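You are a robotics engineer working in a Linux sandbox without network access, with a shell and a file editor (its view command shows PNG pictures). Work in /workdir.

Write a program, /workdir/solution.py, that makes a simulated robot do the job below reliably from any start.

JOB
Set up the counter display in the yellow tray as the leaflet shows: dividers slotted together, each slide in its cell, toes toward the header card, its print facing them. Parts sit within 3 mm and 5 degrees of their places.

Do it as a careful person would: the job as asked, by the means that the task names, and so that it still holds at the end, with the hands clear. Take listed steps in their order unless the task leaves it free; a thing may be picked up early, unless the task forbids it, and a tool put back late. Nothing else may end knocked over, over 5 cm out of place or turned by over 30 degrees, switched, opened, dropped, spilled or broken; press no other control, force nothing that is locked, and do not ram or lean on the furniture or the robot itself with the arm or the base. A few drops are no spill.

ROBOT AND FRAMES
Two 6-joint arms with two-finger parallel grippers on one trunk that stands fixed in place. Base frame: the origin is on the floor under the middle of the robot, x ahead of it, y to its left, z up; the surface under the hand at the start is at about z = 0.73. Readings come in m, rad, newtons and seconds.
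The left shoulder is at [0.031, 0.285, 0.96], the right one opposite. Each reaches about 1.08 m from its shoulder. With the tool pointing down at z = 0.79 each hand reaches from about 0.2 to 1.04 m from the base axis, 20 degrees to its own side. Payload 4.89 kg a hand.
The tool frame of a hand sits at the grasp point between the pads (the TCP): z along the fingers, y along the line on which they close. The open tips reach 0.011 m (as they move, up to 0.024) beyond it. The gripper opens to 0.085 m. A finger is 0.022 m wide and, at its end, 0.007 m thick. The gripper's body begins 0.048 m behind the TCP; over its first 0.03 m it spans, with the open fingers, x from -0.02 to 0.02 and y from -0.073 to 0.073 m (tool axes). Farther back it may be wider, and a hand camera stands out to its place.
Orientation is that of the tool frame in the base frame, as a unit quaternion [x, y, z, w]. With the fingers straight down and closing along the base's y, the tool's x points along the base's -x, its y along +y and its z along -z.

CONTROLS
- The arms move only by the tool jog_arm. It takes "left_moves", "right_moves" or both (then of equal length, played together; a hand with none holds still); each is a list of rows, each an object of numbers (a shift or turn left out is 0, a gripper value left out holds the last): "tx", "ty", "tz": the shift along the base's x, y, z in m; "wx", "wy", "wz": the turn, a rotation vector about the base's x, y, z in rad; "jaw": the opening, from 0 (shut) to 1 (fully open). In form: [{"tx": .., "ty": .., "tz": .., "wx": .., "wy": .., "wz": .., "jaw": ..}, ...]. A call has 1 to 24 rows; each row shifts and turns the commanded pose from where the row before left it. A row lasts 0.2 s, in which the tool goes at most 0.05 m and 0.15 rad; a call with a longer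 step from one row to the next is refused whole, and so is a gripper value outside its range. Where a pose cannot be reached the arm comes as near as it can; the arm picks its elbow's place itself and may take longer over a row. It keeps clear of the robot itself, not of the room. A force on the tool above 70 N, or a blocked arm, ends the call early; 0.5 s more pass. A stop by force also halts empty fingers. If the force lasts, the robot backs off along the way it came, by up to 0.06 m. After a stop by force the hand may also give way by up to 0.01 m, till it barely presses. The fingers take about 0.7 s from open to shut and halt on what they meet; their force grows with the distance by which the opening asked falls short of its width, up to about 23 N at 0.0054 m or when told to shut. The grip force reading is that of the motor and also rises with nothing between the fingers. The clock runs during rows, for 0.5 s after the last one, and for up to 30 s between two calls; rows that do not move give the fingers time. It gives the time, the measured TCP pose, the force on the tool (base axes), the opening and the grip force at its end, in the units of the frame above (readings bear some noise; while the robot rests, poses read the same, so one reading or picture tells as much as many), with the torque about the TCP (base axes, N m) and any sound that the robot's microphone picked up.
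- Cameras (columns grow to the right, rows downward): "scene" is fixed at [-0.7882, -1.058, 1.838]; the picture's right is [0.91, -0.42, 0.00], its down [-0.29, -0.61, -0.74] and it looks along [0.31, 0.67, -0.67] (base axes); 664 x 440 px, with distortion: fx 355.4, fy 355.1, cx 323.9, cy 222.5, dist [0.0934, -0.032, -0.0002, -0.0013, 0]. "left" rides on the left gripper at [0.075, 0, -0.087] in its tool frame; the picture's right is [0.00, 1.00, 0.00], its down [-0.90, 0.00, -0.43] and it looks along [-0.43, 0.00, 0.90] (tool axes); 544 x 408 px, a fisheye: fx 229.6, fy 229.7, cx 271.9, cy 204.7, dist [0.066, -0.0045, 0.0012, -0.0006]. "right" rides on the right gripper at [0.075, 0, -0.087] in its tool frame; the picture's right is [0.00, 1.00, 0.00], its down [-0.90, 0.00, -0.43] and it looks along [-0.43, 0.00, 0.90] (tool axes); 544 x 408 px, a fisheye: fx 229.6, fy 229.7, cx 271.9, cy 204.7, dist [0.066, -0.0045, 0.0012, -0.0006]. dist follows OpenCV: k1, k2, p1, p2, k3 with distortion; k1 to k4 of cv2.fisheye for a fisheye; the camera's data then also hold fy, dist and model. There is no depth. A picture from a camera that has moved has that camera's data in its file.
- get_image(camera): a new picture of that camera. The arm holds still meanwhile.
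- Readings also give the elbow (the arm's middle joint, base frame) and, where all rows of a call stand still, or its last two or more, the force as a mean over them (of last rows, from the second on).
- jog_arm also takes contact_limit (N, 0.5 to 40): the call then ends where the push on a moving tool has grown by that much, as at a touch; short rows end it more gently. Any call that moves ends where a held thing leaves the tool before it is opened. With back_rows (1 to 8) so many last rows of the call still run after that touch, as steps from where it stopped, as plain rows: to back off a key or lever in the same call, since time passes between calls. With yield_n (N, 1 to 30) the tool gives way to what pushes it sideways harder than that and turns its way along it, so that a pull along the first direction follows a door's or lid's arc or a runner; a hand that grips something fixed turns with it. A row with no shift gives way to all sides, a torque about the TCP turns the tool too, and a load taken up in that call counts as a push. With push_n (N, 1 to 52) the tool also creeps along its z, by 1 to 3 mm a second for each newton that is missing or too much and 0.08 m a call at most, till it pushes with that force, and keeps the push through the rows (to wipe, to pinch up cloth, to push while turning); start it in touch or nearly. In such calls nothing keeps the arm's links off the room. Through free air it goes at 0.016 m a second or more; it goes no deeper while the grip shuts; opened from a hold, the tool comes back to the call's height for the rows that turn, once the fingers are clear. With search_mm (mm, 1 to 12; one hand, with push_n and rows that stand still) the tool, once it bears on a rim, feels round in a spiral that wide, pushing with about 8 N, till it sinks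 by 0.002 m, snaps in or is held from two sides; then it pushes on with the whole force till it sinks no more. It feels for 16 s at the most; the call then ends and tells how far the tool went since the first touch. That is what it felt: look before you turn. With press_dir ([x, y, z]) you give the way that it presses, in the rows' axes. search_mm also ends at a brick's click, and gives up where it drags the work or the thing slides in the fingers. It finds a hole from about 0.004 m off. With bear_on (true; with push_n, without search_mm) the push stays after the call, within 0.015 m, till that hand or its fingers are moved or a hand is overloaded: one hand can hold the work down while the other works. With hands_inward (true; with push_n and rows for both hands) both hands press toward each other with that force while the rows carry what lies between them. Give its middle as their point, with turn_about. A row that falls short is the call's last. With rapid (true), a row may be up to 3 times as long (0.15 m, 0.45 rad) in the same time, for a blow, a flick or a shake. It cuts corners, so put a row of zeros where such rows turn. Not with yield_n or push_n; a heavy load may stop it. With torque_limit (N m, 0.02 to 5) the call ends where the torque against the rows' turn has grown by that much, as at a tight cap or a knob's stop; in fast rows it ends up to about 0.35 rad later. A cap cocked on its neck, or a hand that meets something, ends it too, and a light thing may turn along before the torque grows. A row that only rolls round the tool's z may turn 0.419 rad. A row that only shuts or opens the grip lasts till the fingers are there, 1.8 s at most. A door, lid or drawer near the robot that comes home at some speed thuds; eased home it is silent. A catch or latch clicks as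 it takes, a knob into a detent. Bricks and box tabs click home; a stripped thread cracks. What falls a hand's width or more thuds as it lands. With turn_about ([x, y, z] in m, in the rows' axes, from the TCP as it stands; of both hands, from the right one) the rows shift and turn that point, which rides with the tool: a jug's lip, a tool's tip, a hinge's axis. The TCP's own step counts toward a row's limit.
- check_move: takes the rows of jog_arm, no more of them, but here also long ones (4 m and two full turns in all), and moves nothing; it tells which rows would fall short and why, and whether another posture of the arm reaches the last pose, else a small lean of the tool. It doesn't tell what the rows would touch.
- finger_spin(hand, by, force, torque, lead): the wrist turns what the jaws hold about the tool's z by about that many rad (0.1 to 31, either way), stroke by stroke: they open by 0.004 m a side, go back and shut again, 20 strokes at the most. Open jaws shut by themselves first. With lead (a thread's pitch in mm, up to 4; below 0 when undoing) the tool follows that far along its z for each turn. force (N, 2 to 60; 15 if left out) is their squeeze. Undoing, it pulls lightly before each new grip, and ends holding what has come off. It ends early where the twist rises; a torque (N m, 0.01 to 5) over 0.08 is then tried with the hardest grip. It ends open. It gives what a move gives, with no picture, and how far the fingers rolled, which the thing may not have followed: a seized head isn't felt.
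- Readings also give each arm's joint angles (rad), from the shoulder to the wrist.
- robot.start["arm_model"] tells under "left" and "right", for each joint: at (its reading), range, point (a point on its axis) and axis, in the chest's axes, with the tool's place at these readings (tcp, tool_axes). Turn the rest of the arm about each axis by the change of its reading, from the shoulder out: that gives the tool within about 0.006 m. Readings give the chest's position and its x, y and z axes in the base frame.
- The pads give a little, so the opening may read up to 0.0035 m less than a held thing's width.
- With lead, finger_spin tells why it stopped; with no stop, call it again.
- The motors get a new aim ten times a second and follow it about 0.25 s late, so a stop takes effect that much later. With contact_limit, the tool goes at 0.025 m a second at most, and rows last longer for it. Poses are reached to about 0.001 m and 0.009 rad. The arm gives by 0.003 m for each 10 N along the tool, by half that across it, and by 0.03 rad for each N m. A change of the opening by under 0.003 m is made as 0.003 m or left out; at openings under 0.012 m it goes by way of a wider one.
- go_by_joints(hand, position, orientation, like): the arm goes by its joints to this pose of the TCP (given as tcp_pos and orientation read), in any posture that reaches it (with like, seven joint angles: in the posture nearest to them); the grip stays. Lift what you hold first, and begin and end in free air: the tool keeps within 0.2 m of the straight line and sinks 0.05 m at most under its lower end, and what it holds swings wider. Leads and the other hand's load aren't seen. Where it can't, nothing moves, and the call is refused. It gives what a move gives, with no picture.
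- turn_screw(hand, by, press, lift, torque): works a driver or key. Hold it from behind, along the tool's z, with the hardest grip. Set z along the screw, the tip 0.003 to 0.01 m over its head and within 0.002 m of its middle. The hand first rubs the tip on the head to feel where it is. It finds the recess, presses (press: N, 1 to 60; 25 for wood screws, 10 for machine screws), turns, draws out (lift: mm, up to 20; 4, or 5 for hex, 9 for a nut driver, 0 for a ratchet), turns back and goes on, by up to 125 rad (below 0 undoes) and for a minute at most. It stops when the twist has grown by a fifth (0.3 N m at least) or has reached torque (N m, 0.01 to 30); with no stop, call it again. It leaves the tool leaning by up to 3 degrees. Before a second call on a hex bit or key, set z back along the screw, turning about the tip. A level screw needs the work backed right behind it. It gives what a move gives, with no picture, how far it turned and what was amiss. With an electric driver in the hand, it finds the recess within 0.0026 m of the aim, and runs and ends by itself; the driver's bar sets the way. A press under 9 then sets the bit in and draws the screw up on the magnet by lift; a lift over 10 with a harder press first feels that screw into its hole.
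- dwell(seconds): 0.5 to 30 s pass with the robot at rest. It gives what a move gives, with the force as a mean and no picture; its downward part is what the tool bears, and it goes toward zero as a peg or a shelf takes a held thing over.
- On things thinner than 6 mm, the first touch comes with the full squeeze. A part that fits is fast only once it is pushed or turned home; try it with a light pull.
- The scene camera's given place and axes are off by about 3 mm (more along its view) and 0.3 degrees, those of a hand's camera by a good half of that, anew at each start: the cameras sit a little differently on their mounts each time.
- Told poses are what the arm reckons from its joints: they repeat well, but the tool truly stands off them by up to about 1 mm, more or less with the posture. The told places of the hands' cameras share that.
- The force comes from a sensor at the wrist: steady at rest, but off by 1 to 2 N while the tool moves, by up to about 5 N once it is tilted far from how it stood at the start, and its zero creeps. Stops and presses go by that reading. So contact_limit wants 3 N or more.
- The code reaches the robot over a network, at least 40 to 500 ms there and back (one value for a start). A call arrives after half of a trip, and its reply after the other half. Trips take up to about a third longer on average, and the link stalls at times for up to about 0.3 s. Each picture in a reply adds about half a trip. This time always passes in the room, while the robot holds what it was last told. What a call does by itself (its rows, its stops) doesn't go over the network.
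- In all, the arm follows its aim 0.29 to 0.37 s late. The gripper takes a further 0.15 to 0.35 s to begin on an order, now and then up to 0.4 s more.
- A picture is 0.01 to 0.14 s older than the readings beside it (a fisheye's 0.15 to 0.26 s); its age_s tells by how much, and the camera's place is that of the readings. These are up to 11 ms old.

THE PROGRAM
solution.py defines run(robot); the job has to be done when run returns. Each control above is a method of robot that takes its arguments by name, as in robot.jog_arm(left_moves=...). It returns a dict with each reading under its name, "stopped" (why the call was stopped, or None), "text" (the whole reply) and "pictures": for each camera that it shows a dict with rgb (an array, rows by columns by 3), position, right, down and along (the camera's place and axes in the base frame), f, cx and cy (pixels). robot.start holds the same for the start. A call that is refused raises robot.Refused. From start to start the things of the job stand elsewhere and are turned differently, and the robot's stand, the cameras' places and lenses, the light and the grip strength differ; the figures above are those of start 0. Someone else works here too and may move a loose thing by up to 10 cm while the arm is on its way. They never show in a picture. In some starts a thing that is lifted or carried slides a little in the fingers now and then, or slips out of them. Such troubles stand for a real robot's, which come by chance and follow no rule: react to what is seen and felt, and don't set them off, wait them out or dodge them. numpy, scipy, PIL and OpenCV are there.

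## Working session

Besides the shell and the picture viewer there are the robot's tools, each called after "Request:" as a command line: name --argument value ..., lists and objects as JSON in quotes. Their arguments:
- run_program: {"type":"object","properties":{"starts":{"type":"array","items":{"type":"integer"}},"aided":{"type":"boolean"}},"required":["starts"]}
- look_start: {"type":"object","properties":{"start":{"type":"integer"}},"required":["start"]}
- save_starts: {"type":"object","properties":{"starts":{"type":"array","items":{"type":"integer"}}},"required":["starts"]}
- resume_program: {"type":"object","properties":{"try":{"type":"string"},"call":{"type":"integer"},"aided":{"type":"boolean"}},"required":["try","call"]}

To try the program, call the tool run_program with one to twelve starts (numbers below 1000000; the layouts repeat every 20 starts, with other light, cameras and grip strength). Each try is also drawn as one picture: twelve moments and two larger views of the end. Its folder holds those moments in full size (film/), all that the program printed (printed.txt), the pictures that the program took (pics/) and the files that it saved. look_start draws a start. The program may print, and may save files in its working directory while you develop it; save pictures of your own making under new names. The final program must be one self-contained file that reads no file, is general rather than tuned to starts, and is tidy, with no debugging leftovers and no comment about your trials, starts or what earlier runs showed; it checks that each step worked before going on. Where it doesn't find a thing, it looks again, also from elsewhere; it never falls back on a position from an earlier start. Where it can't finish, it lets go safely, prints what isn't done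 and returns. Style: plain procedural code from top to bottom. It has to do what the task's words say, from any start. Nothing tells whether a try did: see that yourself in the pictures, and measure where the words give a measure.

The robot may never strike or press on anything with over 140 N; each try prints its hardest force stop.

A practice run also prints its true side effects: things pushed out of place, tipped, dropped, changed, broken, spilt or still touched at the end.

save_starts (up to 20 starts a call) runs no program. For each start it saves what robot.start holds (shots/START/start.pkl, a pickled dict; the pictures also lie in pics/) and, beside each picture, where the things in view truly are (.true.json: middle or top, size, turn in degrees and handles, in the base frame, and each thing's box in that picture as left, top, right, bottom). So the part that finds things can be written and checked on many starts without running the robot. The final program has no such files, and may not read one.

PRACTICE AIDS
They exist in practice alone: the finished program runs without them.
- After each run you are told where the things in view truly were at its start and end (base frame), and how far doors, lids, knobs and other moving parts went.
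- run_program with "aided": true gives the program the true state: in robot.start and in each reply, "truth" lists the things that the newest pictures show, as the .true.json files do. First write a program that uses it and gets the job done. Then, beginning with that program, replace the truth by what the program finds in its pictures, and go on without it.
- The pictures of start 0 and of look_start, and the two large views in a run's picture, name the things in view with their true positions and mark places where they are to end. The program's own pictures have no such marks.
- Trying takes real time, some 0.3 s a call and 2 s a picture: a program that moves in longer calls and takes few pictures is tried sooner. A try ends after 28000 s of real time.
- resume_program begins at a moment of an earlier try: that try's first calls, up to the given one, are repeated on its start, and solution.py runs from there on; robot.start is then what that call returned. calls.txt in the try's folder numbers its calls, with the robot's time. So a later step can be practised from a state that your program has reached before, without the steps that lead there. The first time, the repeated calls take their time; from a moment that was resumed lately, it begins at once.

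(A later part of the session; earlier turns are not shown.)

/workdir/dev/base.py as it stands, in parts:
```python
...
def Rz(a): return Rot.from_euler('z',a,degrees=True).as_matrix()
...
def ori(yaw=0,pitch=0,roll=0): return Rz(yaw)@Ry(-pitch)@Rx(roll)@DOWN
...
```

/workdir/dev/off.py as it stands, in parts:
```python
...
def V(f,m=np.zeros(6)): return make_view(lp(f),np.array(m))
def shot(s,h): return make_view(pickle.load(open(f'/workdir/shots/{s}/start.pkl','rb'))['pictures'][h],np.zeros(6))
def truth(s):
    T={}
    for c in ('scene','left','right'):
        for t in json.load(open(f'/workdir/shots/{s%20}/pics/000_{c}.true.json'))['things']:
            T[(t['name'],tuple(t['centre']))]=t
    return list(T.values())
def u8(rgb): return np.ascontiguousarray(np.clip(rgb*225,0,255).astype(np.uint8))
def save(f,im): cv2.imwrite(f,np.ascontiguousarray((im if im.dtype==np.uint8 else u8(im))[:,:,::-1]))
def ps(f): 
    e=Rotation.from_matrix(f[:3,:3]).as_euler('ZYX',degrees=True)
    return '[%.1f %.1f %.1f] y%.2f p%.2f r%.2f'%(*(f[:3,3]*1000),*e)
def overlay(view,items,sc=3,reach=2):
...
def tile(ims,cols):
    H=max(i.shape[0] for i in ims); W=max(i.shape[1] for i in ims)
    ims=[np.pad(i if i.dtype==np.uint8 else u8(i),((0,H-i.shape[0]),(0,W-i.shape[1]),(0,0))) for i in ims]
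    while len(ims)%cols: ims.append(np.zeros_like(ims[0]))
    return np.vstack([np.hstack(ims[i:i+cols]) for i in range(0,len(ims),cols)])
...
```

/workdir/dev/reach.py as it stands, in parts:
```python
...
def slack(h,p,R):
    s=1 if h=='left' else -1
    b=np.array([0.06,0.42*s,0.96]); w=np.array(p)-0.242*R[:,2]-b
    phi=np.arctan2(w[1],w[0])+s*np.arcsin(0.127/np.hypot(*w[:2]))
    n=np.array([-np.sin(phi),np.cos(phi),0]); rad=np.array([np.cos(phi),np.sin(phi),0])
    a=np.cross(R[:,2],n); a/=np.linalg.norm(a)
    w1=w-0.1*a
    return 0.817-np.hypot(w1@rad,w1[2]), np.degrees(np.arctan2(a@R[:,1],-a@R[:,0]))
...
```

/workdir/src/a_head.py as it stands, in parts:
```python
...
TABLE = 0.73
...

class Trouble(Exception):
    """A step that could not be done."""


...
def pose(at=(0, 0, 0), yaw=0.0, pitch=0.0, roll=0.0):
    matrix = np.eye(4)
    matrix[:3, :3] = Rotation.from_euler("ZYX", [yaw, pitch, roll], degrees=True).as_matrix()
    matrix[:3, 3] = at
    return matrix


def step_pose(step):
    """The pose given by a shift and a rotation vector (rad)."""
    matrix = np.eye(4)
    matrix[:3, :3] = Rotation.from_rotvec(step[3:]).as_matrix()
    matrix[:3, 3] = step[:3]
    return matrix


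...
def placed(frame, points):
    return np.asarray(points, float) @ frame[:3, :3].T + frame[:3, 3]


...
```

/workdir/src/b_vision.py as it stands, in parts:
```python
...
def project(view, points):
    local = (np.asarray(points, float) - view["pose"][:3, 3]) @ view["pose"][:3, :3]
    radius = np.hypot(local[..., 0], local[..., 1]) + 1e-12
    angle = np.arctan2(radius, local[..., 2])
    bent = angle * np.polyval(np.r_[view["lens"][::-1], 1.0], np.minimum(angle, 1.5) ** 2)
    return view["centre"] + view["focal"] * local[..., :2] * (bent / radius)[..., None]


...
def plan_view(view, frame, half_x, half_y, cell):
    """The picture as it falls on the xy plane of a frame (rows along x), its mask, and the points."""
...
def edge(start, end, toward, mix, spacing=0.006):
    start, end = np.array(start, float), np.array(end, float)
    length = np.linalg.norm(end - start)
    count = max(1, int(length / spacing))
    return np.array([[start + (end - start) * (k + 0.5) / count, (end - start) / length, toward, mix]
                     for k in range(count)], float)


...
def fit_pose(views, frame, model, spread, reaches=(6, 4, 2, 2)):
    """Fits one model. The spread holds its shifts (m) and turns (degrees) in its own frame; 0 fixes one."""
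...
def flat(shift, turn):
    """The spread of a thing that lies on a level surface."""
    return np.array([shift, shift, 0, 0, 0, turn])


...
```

View /tmp/a.png

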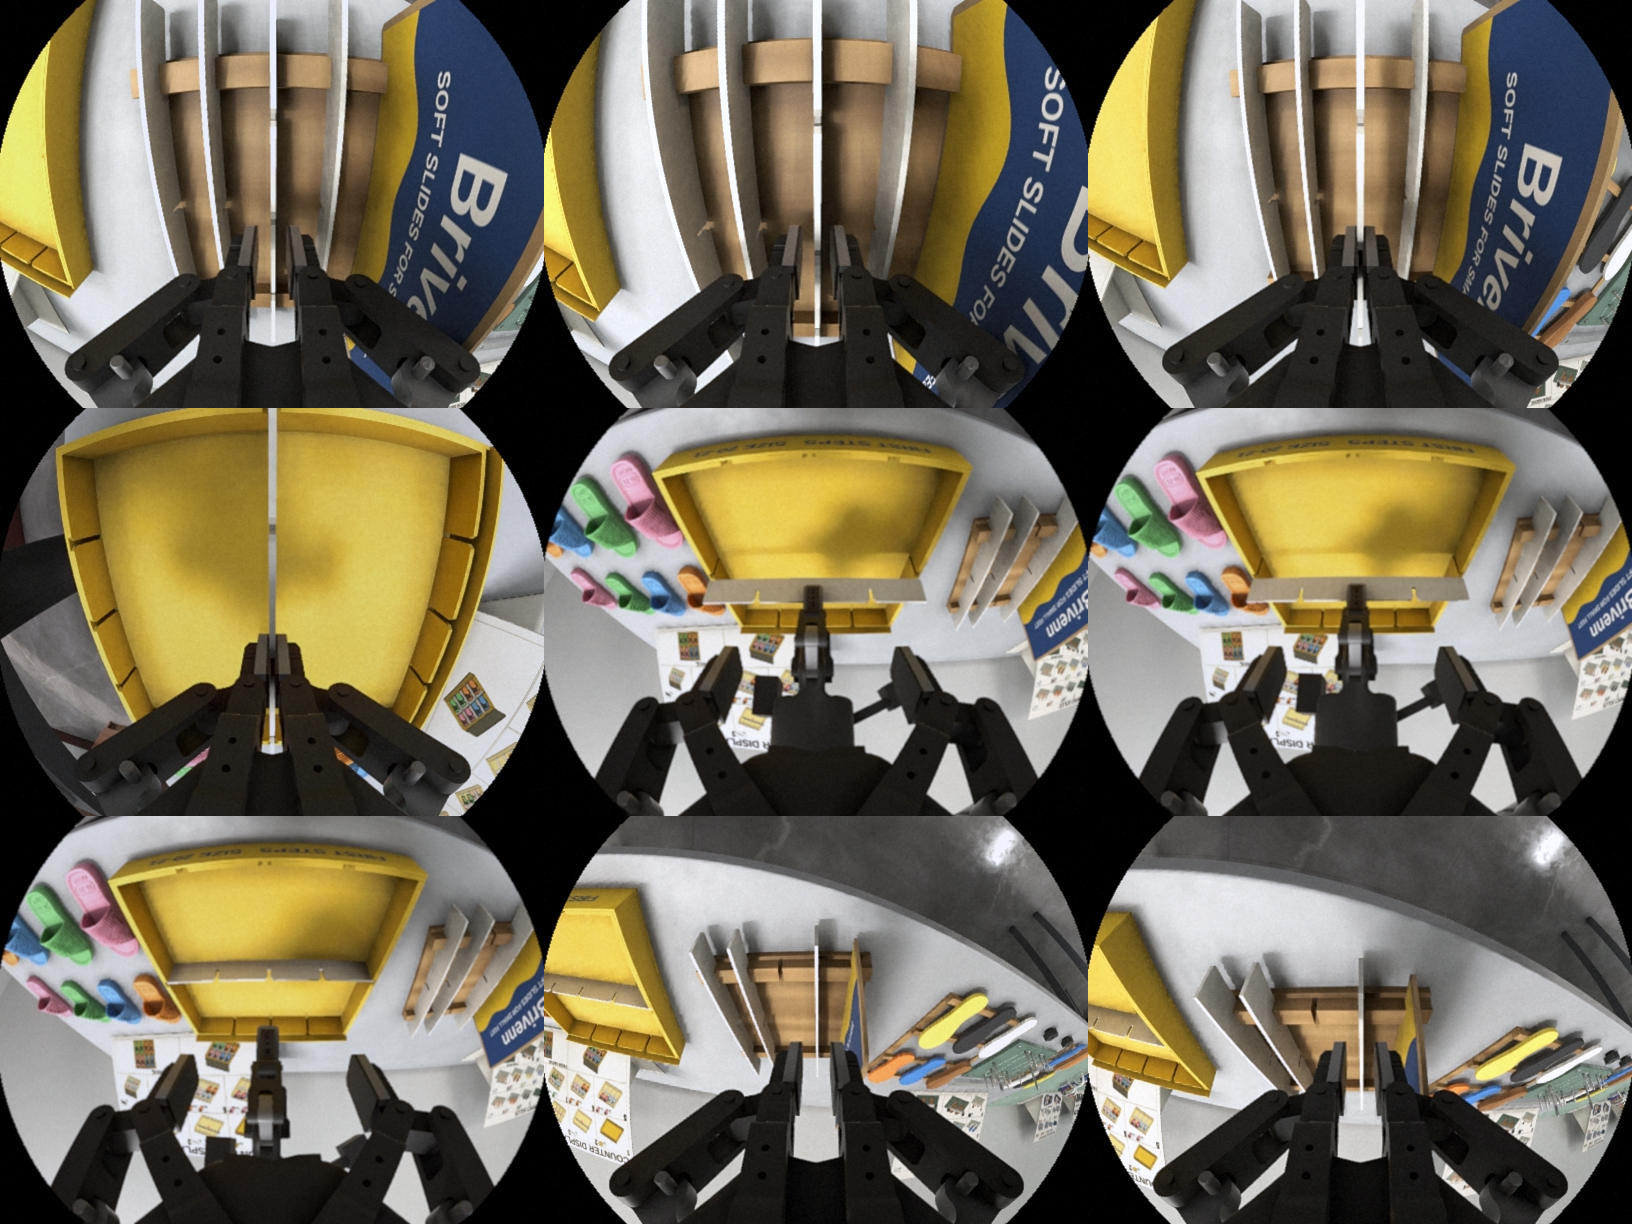

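View /tmp/b.png

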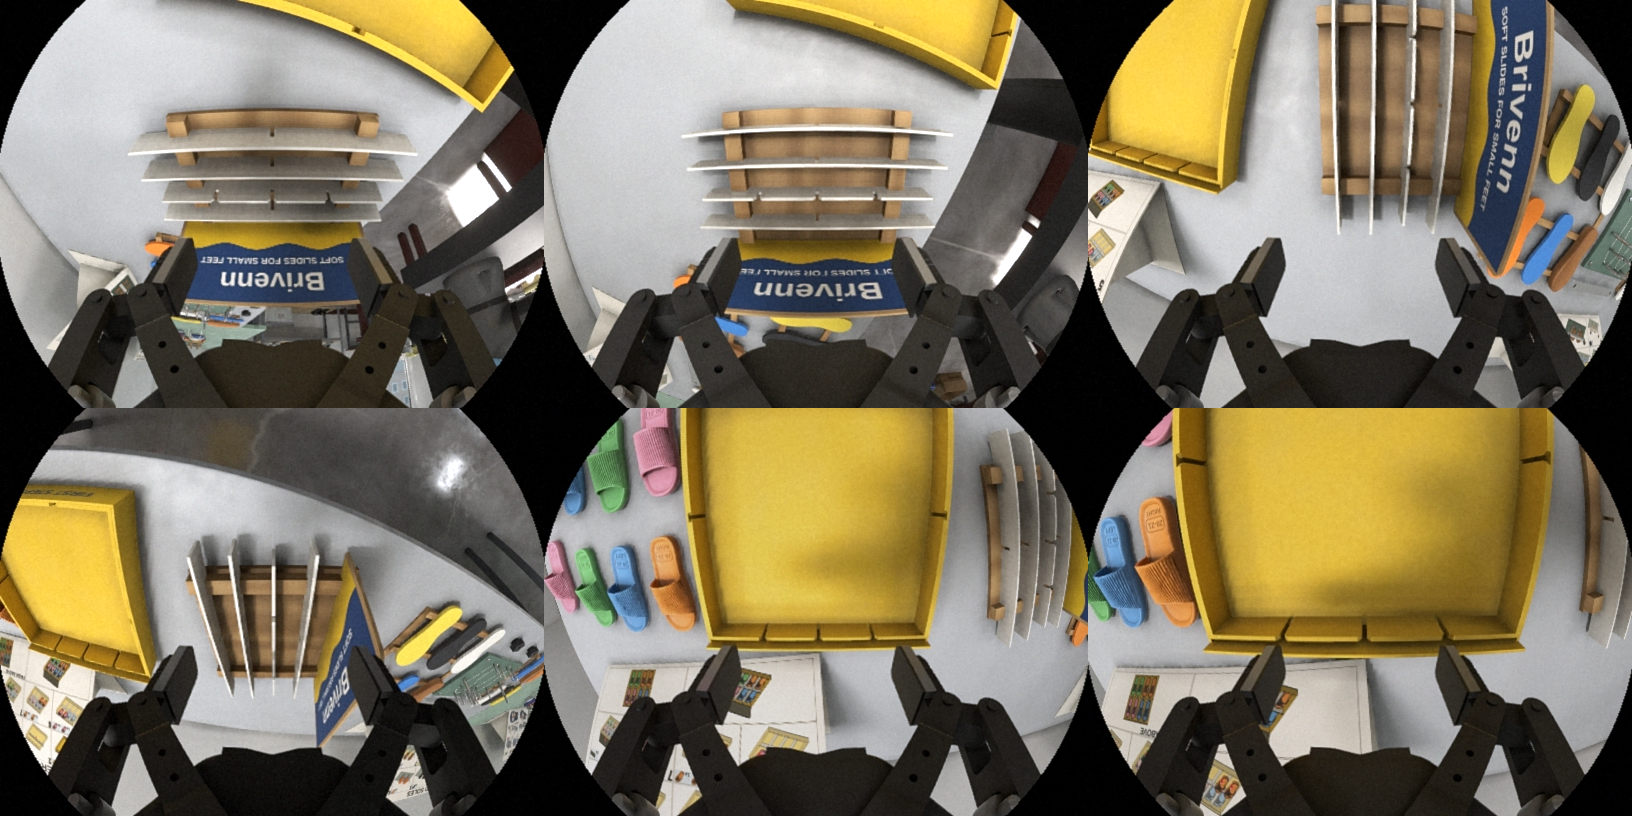

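```bash
cd /workdir; cat > /tmp/m.py <<'E'
exec(open('/workdir/dev/off.py').read())
ims=[]
for s in range(20):
    out=None
    for h in('left','right'):
        v=shot(s,h); rgb,cl,P=plan_view(v,pose((0.7,0,TABLE)),0.45,0.8,0.004)
        d=np.linalg.norm(P[...,:2]-v['pose'][:2,3],axis=2)+5*(~cl)
        if out is None: out=rgb; D=d
        else: out=np.where((d<D)[...,None],rgb,out)
    im=u8(out[::-1,::-1])
    for x in (0.4,0.6,0.8,1.0): cv2.line(im,(0,int((1.15-x)/0.004)),(8,int((1.15-x)/0.004)),(255,0,0),1); cv2.line(im,(196,int((1.15-x)/0.004)),(204,int((1.15-x)/0.004)),(255,0,0),1)
    cv2.putText(im,str(s),(10,20),0,0.7,(255,0,0),2); ims.append(im)
save('/tmp/a.png',tile(ims,4))
E
python3 /tmp/m.py
cat > /tmp/r.py <<'E'
import sys; sys.path.insert(0,'/workdir/dev')
from reach import *
for s in range(20):
    T=truth(s); t=T[0]; c=np.array(t['centre']); y=(t['yaw']+180)%180-90; c[2]=0.73; rev=-1 if s in(5,13) else 1
    out=[]
    for lean in (0,15,25):
        for pull in np.arange(0,0.3,0.005):
            if slack('right',c+Rz(y)@[0.073+0.014*rev,0.1,0.045]-[pull,0,0],ori(y+90,lean))[0]>0.012: break
        out.append(round(pull*1000))
    for off,p in((0,0),(0,30),(0.05,30)):
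        for pull in np.arange(0,0.3,0.005):
            if slack('left',c+Rz(y)@[0.1485*rev,off,0.18]-[pull,0,0],ori(y-90,p))[0]>0.012: break
        out.append(round(pull*1000))
    print(s,c[:2],out)
E
python3 /tmp/r.py
```

```text
0 [0.579 0.034] [0, 0, 0, 0, 0, 0]
1 [0.672 0.055] [0, 0, 0, 0, 0, 0]
2 [ 0.775 -0.012] [50, 10, 0, 90, 25, 10]
3 [ 0.673 -0.068] [0, 0, 0, 15, 0, 0]
4 [0.582 0.162] [5, 0, 0, 0, 0, 0]
5 [0.72  0.154] [105, 45, 15, 0, 0, 0]
6 [0.773 0.041] [80, 40, 20, 50, 0, 0]
7 [0.705 0.001] [0, 0, 0, 0, 0, 0]
8 [ 0.74  -0.013] [15, 0, 0, 55, 0, 0]
9 [ 0.705 -0.006] [0, 0, 0, 20, 0, 0]
10 [0.727 0.135] [120, 65, 35, 0, 0, 0]
11 [ 0.624 -0.012] [0, 0, 0, 0, 0, 0]
12 [0.74  0.089] [90, 40, 10, 5, 0, 0]
13 [0.833 0.092] [160, 105, 80, 0, 0, 0]
14 [0.687 0.132] [80, 20, 0, 0, 0, 0]
15 [ 0.669 -0.058] [0, 0, 0, 0, 0, 0]
16 [0.758 0.082] [105, 50, 25, 25, 0, 0]
17 [0.84  0.006] [125, 85, 60, 140, 75, 60]
18 [0.691 0.041] [0, 0, 0, 0, 0, 0]
19 [0.781 0.083] [125, 75, 50, 45, 0, 0]
```

View /tmp/a.png

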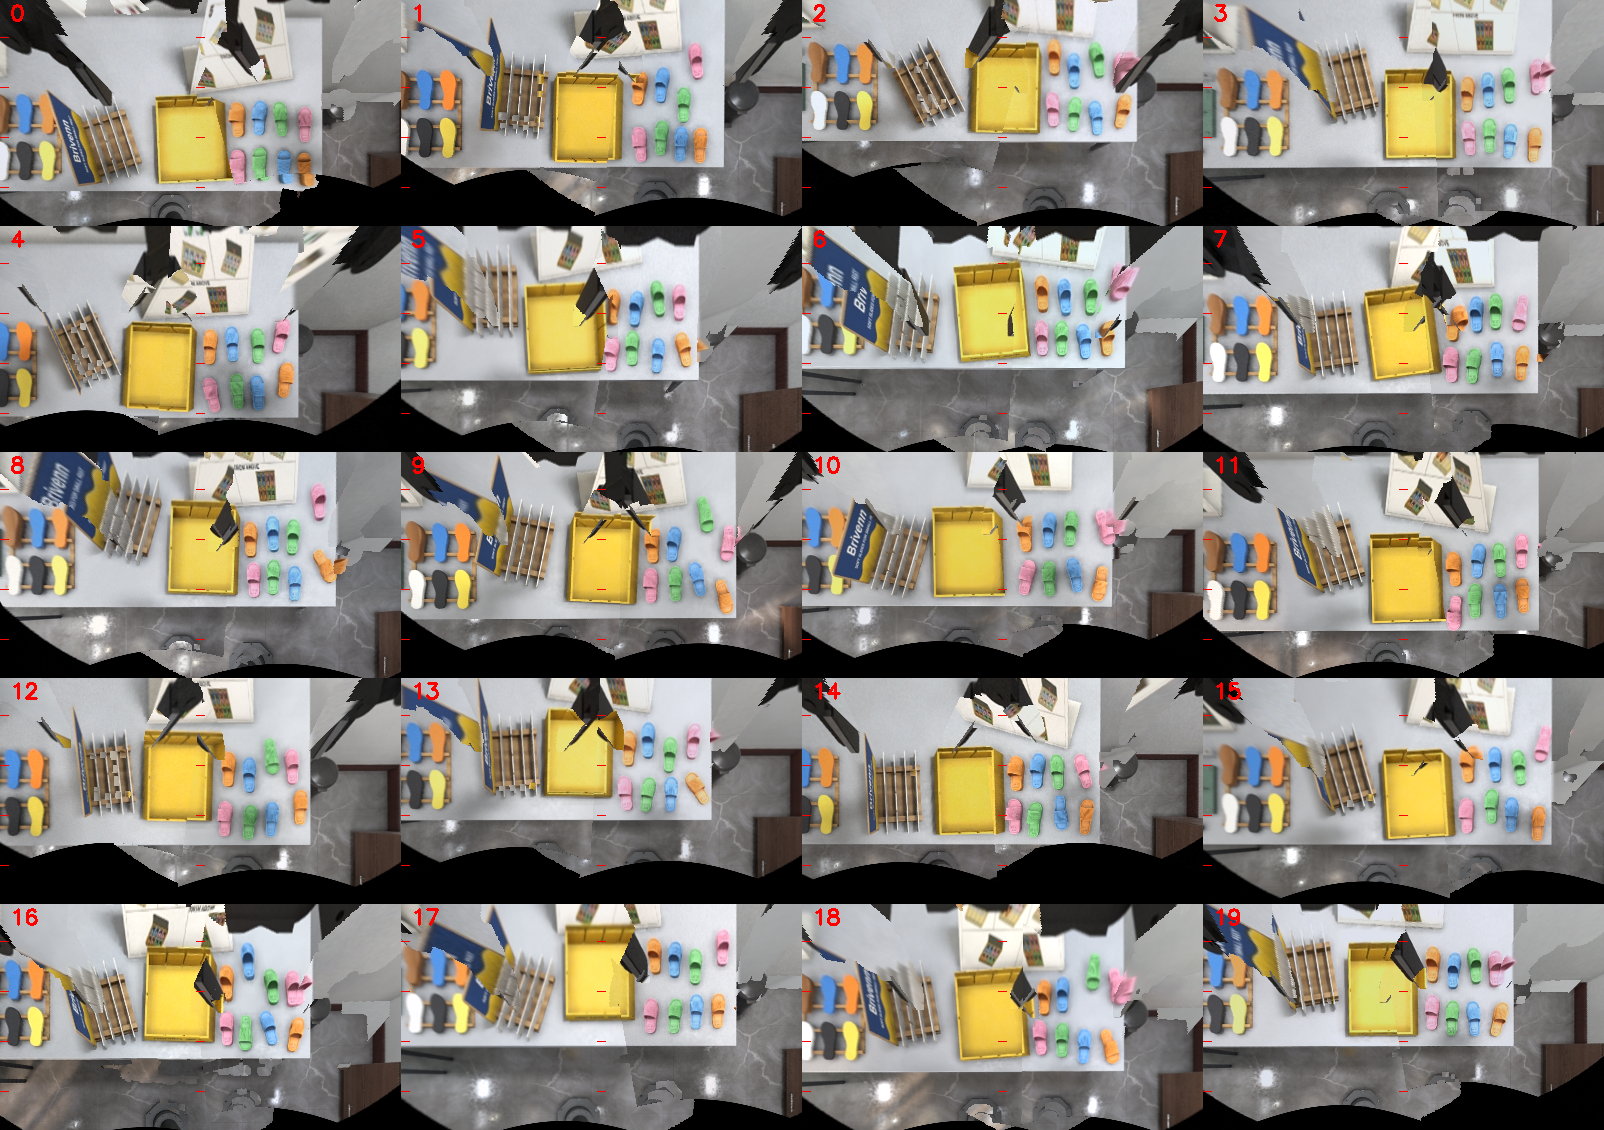

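```bash
cd /workdir; cat > /tmp/m.py <<'E'
exec(open('/workdir/dev/off.py').read())
R='runs/004_start0/'
ims=[V(R+'sl%d.pkl'%k)['rgb'] for k in (0,1,3,6,9,11)]
a=tile(ims,3)
ims=[]
for k,p,y in [(k,(0.65,-0.419),0) for k in (0,1,2,3)]+[(k,(0.473,-0.417),4) for k in (6,7,8,9)]:
    rgb,cl,P=plan_view(V(R+'sl%d.pkl'%k),pose((*p,TABLE+0.015),y),0.085,0.04,0.0004); ims.append(rgb[::-1,::-1])
save('/tmp/a.png',tile([a,tile(ims,8)],1))
E
python3 /tmp/m.py
```

```text
(no output)
```

View /tmp/a.png

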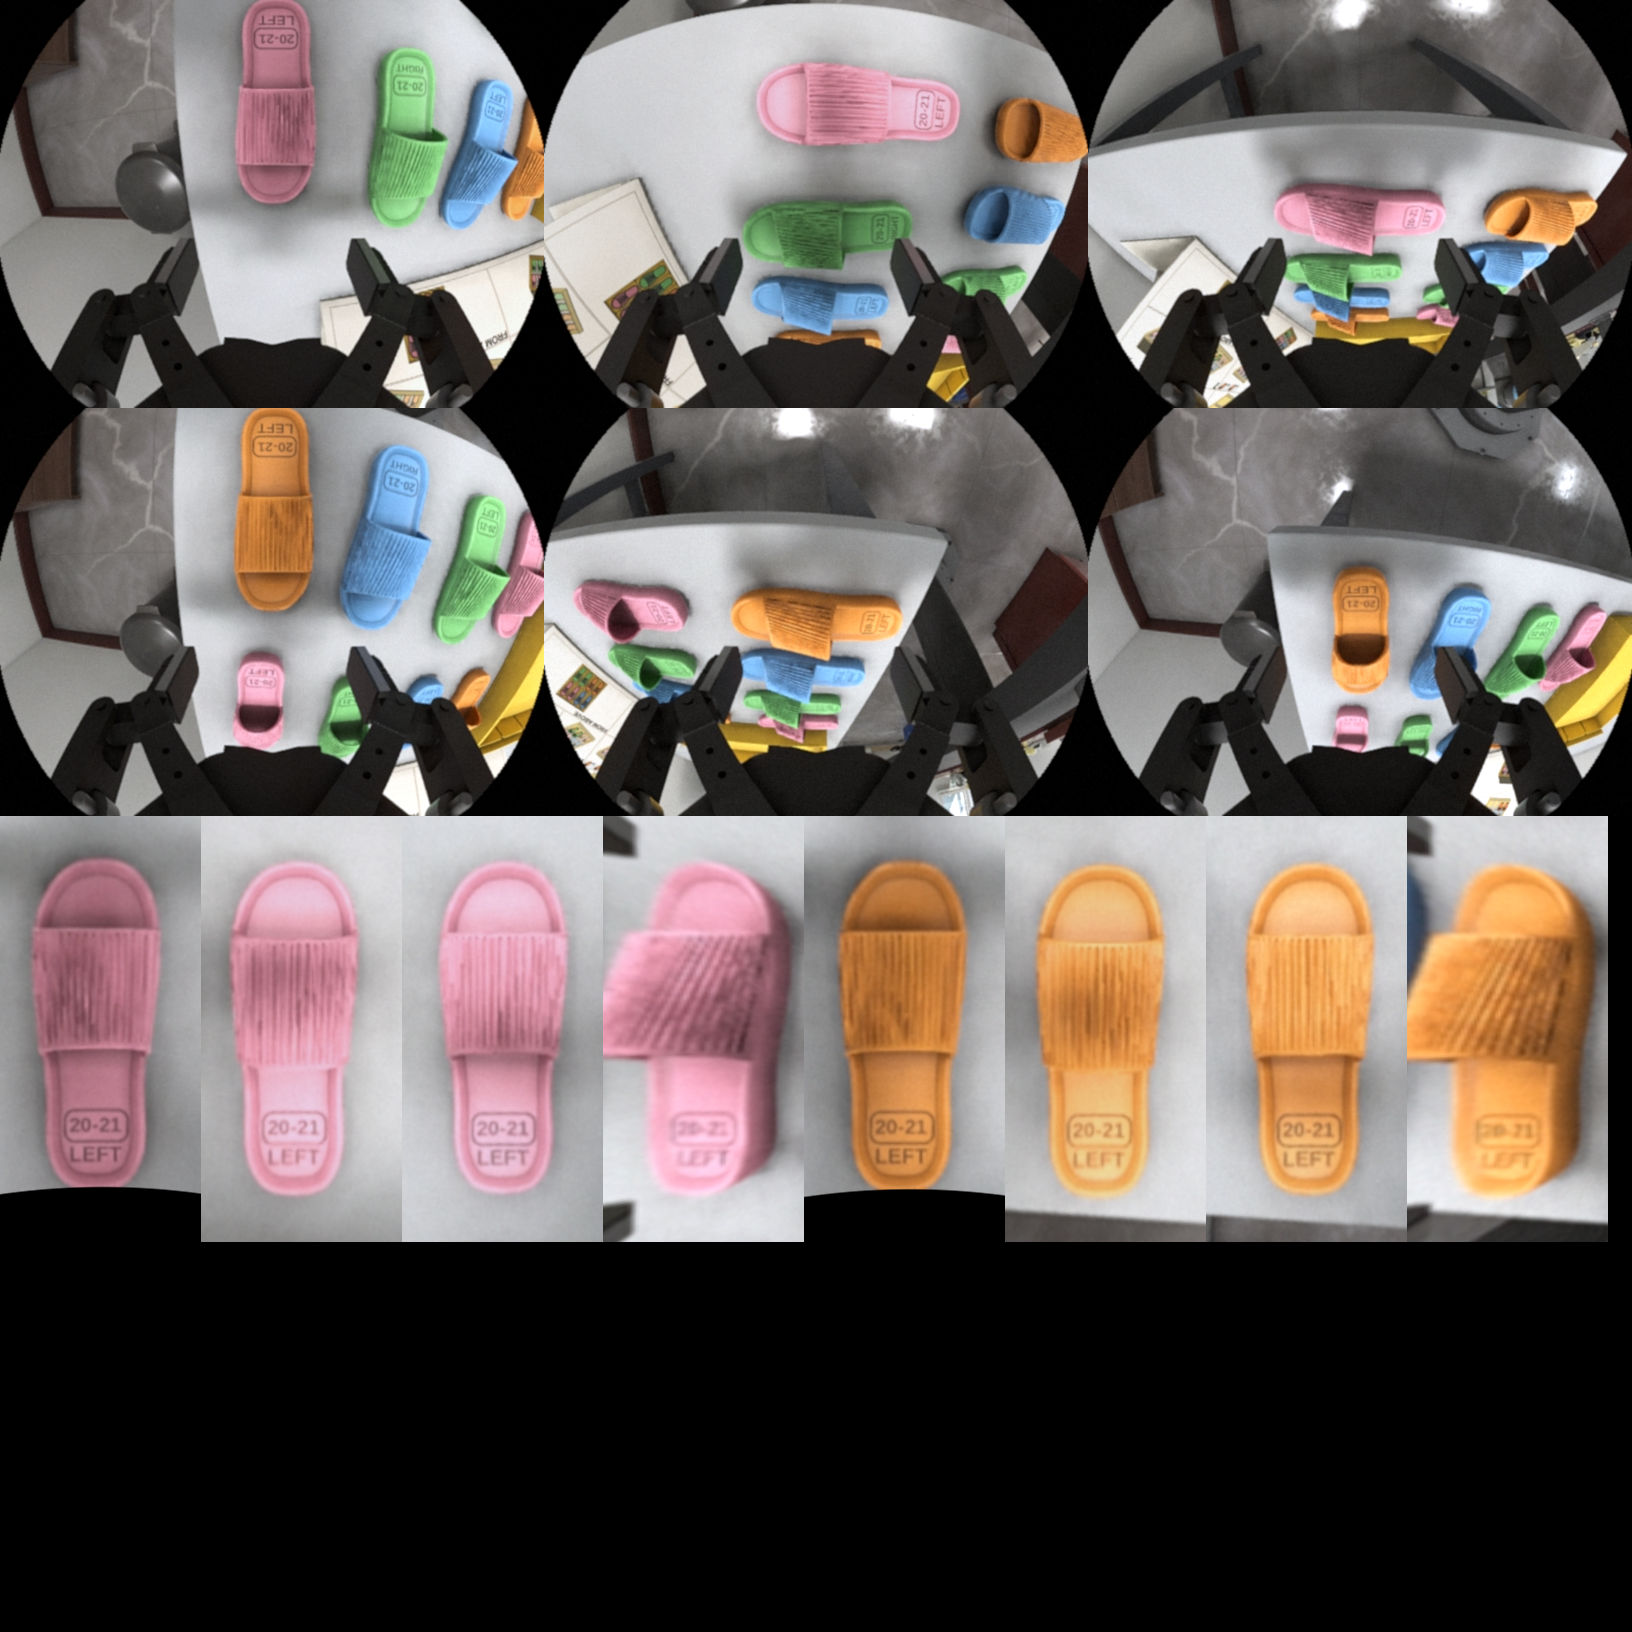

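```bash
cd /workdir; cat > src/c_things.py <<'E'


# ---------------------------------------------------------------- the slides

def slide_parts():
    """The corners of three convex bodies that make up a slide: heel, forefoot and strap."""
    along = np.array([-67, -66, -63.5, -59, -53, -45, -25, -10, 5, 20, 35, 46, 54, 60, 64, 66.2, 67]) / 1000
    half = np.array([0, 6.5, 12, 16.5, 19.2, 20, 20, 21, 23, 25, 25.3, 24, 21, 16.5, 11, 5, 0]) / 1000
    sole = np.array([(x * shrink, side * y * shrink, z) for x, y in zip(along, half) for side in (1, -1)
                     for z, shrink in ((0.001, 0.97), (0.005, 1.0), (0.015, 1.0))])
    strap = [(x, wide * np.cos(a), 0.014 + (top - 0.014) * np.sin(a) ** 0.8)
             for x, wide, top in ((-0.010, 0.0225, 0.044), (0.014, 0.0255, 0.038), (0.038, 0.0263, 0.032))
             for a in np.linspace(0, 3.14, 13)]
    return [sole[sole[:, 0] < -0.005], sole[sole[:, 0] > -0.015], np.array(strap)]


def slide_model(colour):
    """The outline that a slide of this colour shows to a camera."""
    parts = slide_parts()

    def outline(view, frame):
        pixels = [project(view, placed(frame, part)).astype(np.float32) for part in parts]
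        orders = [cv2.convexHull(corners, returnPoints=False)[:, 0] for corners in pixels]
        edges = []
        for k, (part, order) in enumerate(zip(parts, orders)):
            for a, b in zip(part[order], part[np.roll(order, 1)]):
                if np.linalg.norm(a - b) > 1e-4:
                    inward = part.mean(axis=0) - (a + b) / 2
                    edges += [(k, point) for point in edge(a, b, inward / np.linalg.norm(inward), TINT[colour], 0.004)]
        spots = project(view, placed(frame, [point[0] for _, point in edges]))
        return np.array([point for (k, point), spot in zip(edges, spots.tolist())
                         if all(cv2.pointPolygonTest(pixels[j][orders[j]], spot, True) < -0.2
                                for j in range(len(parts)) if j != k)])

    return outline
E
python3 - <<'E'
import re
s=open('/workdir/src/a_head.py').read()
s=s.replace('''

class Trouble''','''
# Slide frame: under the middle of the sole, x toward the toes.
# For each colour: its hues, and the mix of red, green and blue that sets it off from grey and yellow.
HUES = {"blue": (190, 230), "pink": (315, 355), "orange": (15, 38), "green": (95, 150)}
TINT = {"blue": (-1, 0, 1), "pink": (1, -1.5, 0.5), "orange": (1.3, -1.4, 0.1), "green": (-0.8, 1.1, -0.3)}


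class Trouble''')
open('/workdir/src/a_head.py','w').write(s)
E
cat > /tmp/m.py <<'E'
exec(open('/workdir/dev/off.py').read())
import time
R='runs/004_start0/'
ims=[]
for ks,p,y,c in [(range(6),(0.65,-0.419),0,'pink'),(range(6,12),(0.473,-0.417),4,'orange')]:
    vs=[V(R+'sl%d.pkl'%k) for k in ks]; M=slide_model(c)
    def arr(v): return [(dict(x,pose=x['told']@step_pose(v[3:])),pose((p[0]+v[0],p[1]+v[1],TABLE),y+v[2]),M) for x in vs]
    t=time.time(); val,sh=fit(arr,[0.01,0.01,3]+[0.002]*3+[0.003]*3,(6,4,2,2)); print(val*1000,sh,time.time()-t)
    for v,f,_ in arr(val):
        t=time.time(); g,s=fit_pose([v],f,M,flat(0.005,5)); print(ps(g),s,time.time()-t, fit_pose([v],f@pose(yaw=180),M,flat(0.005,5))[1])
        im=overlay(v,[(f,M)],2); q=(project(v,placed(f,[0,0,0.02]))*2).astype(int); im=np.pad(im,((250,250),(250,250),(0,0)))
        ims.append(im[q[1]+30:q[1]+470,q[0]+40:q[0]+460])
save('/tmp/a.png',tile(ims,4))
E
python3 /tmp/m.py
```

```text
[   1.6659    1.37   -472.3245   -0.1148    0.7195   -3.6563    4.5253   -1.7286   -4.2574] 0.6928571428571428 0.32216882705688477
[651.8 -417.6 730.0] y-0.61 p0.00 r0.00 0.7571428571428571 0.025234699249267578 0.14285714285714285
[652.2 -417.6 730.0] y-0.33 p0.00 r0.00 0.7205882352941176 0.022881746292114258 0.18055555555555555
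[652.1 -417.5 730.0] y-0.61 p0.00 r0.00 0.7857142857142857 0.039635419845581055 0.2
[651.7 -417.4 730.0] y-1.48 p0.00 r0.00 0.6351351351351351 0.035025596618652344 0.3157894736842105
[651.5 -418.1 730.0] y-0.82 p0.00 r0.00 0.75 0.036736488342285156 0.24285714285714285
[650.1 -417.8 730.0] y0.18 p0.00 r0.00 0.8873239436619719 0.030619382858276367 0.25806451612903225
[   0.6213    0.6778 -893.5114    0.5072   -0.0308   -3.6831    0.8112   -5.3088   -2.5869] 0.7142857142857143 0.24022507667541504
[473.9 -416.3 730.0] y3.09 p0.00 r0.00 0.7714285714285715 0.030680179595947266 0.12857142857142856
[473.6 -416.3 730.0] y3.20 p0.00 r0.00 0.7647058823529411 0.027429580688476562 0.2916666666666667
[473.5 -416.3 730.0] y3.34 p0.00 r0.00 0.7571428571428571 0.02772688865661621 0.21428571428571427
[473.6 -416.2 730.0] y2.35 p0.00 r0.00 0.6351351351351351 0.02911376953125 0.32
[473.8 -416.3 730.0] y2.27 p0.00 r0.00 0.7313432835820896 0.03155922889709473 0.2638888888888889
[472.2 -416.4 730.0] y3.62 p0.00 r0.00 0.875 0.033892154693603516 0.2459016393442623
```

View /tmp/a.png

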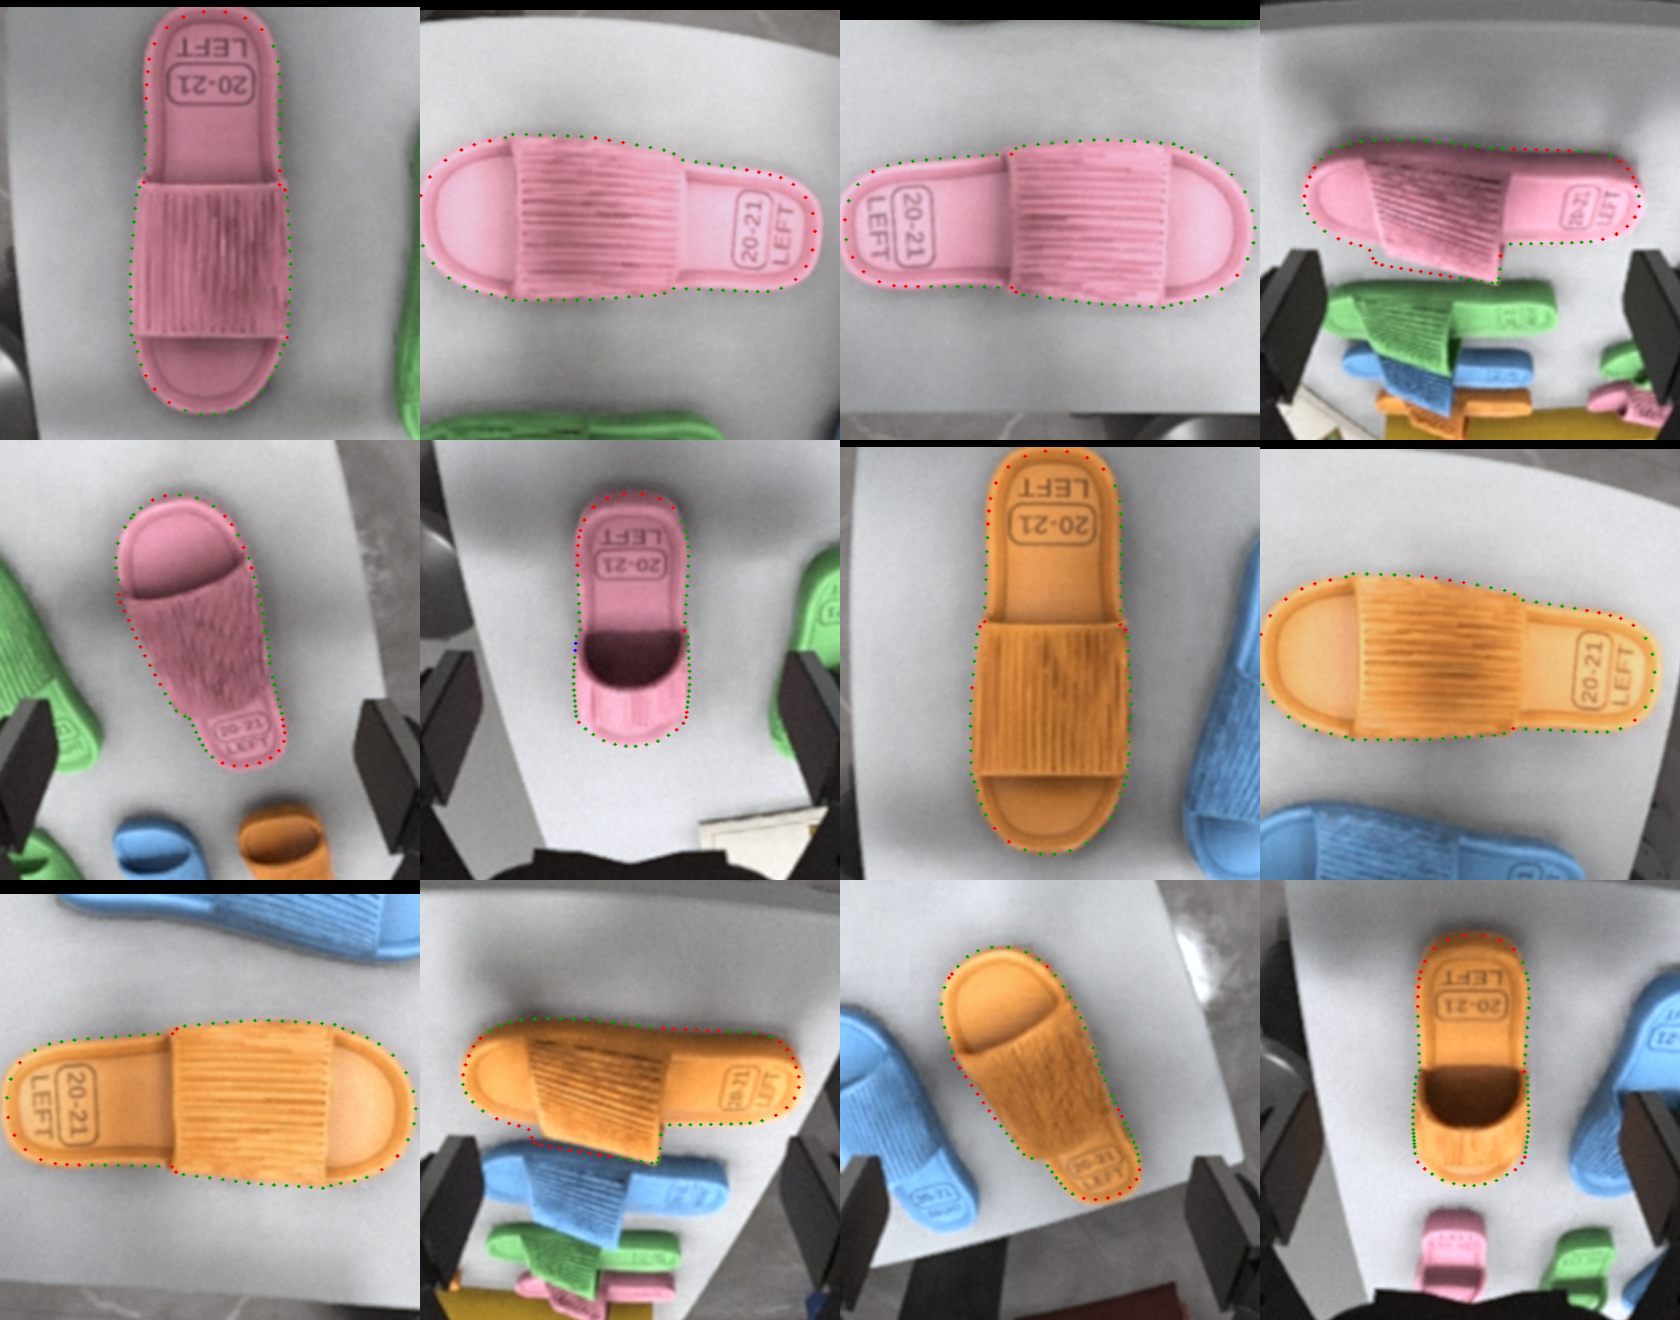

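```bash
cd /workdir; cat > /tmp/m.py <<'E'
exec(open('/workdir/dev/off.py').read())
m=np.array([0.432,0.593,-2.15,2.2,-1.96,-4.2])/1000
ims=[]
for f,z in [('003_start0/stand2',0.022),('003_start0/stand1',0.022),('005_start0/d0',0.022),('003_start0/stand2',0.042),('003_start0/stand1',0.042),('005_start0/d0',0.042)]:
    rgb,cl,P=plan_view(V('runs/'+f+'.pkl',m),pose((0.572,0.358,TABLE+z),18),0.16,0.12,0.0005); im=u8(rgb[::-1,::-1])
    for x in range(-160,161,10): cv2.line(im,(0,320-2*x),(16 if x%50==0 else 7,320-2*x),(255,0,0),1)
    for x in range(-120,121,10): cv2.line(im,(240-2*x,0),(240-2*x,16 if x%50==0 else 7),(255,0,0),1)
    ims.append(im)
save('/tmp/a.png',tile(ims,3))
E
python3 /tmp/m.py
```

```text
(no output)
```

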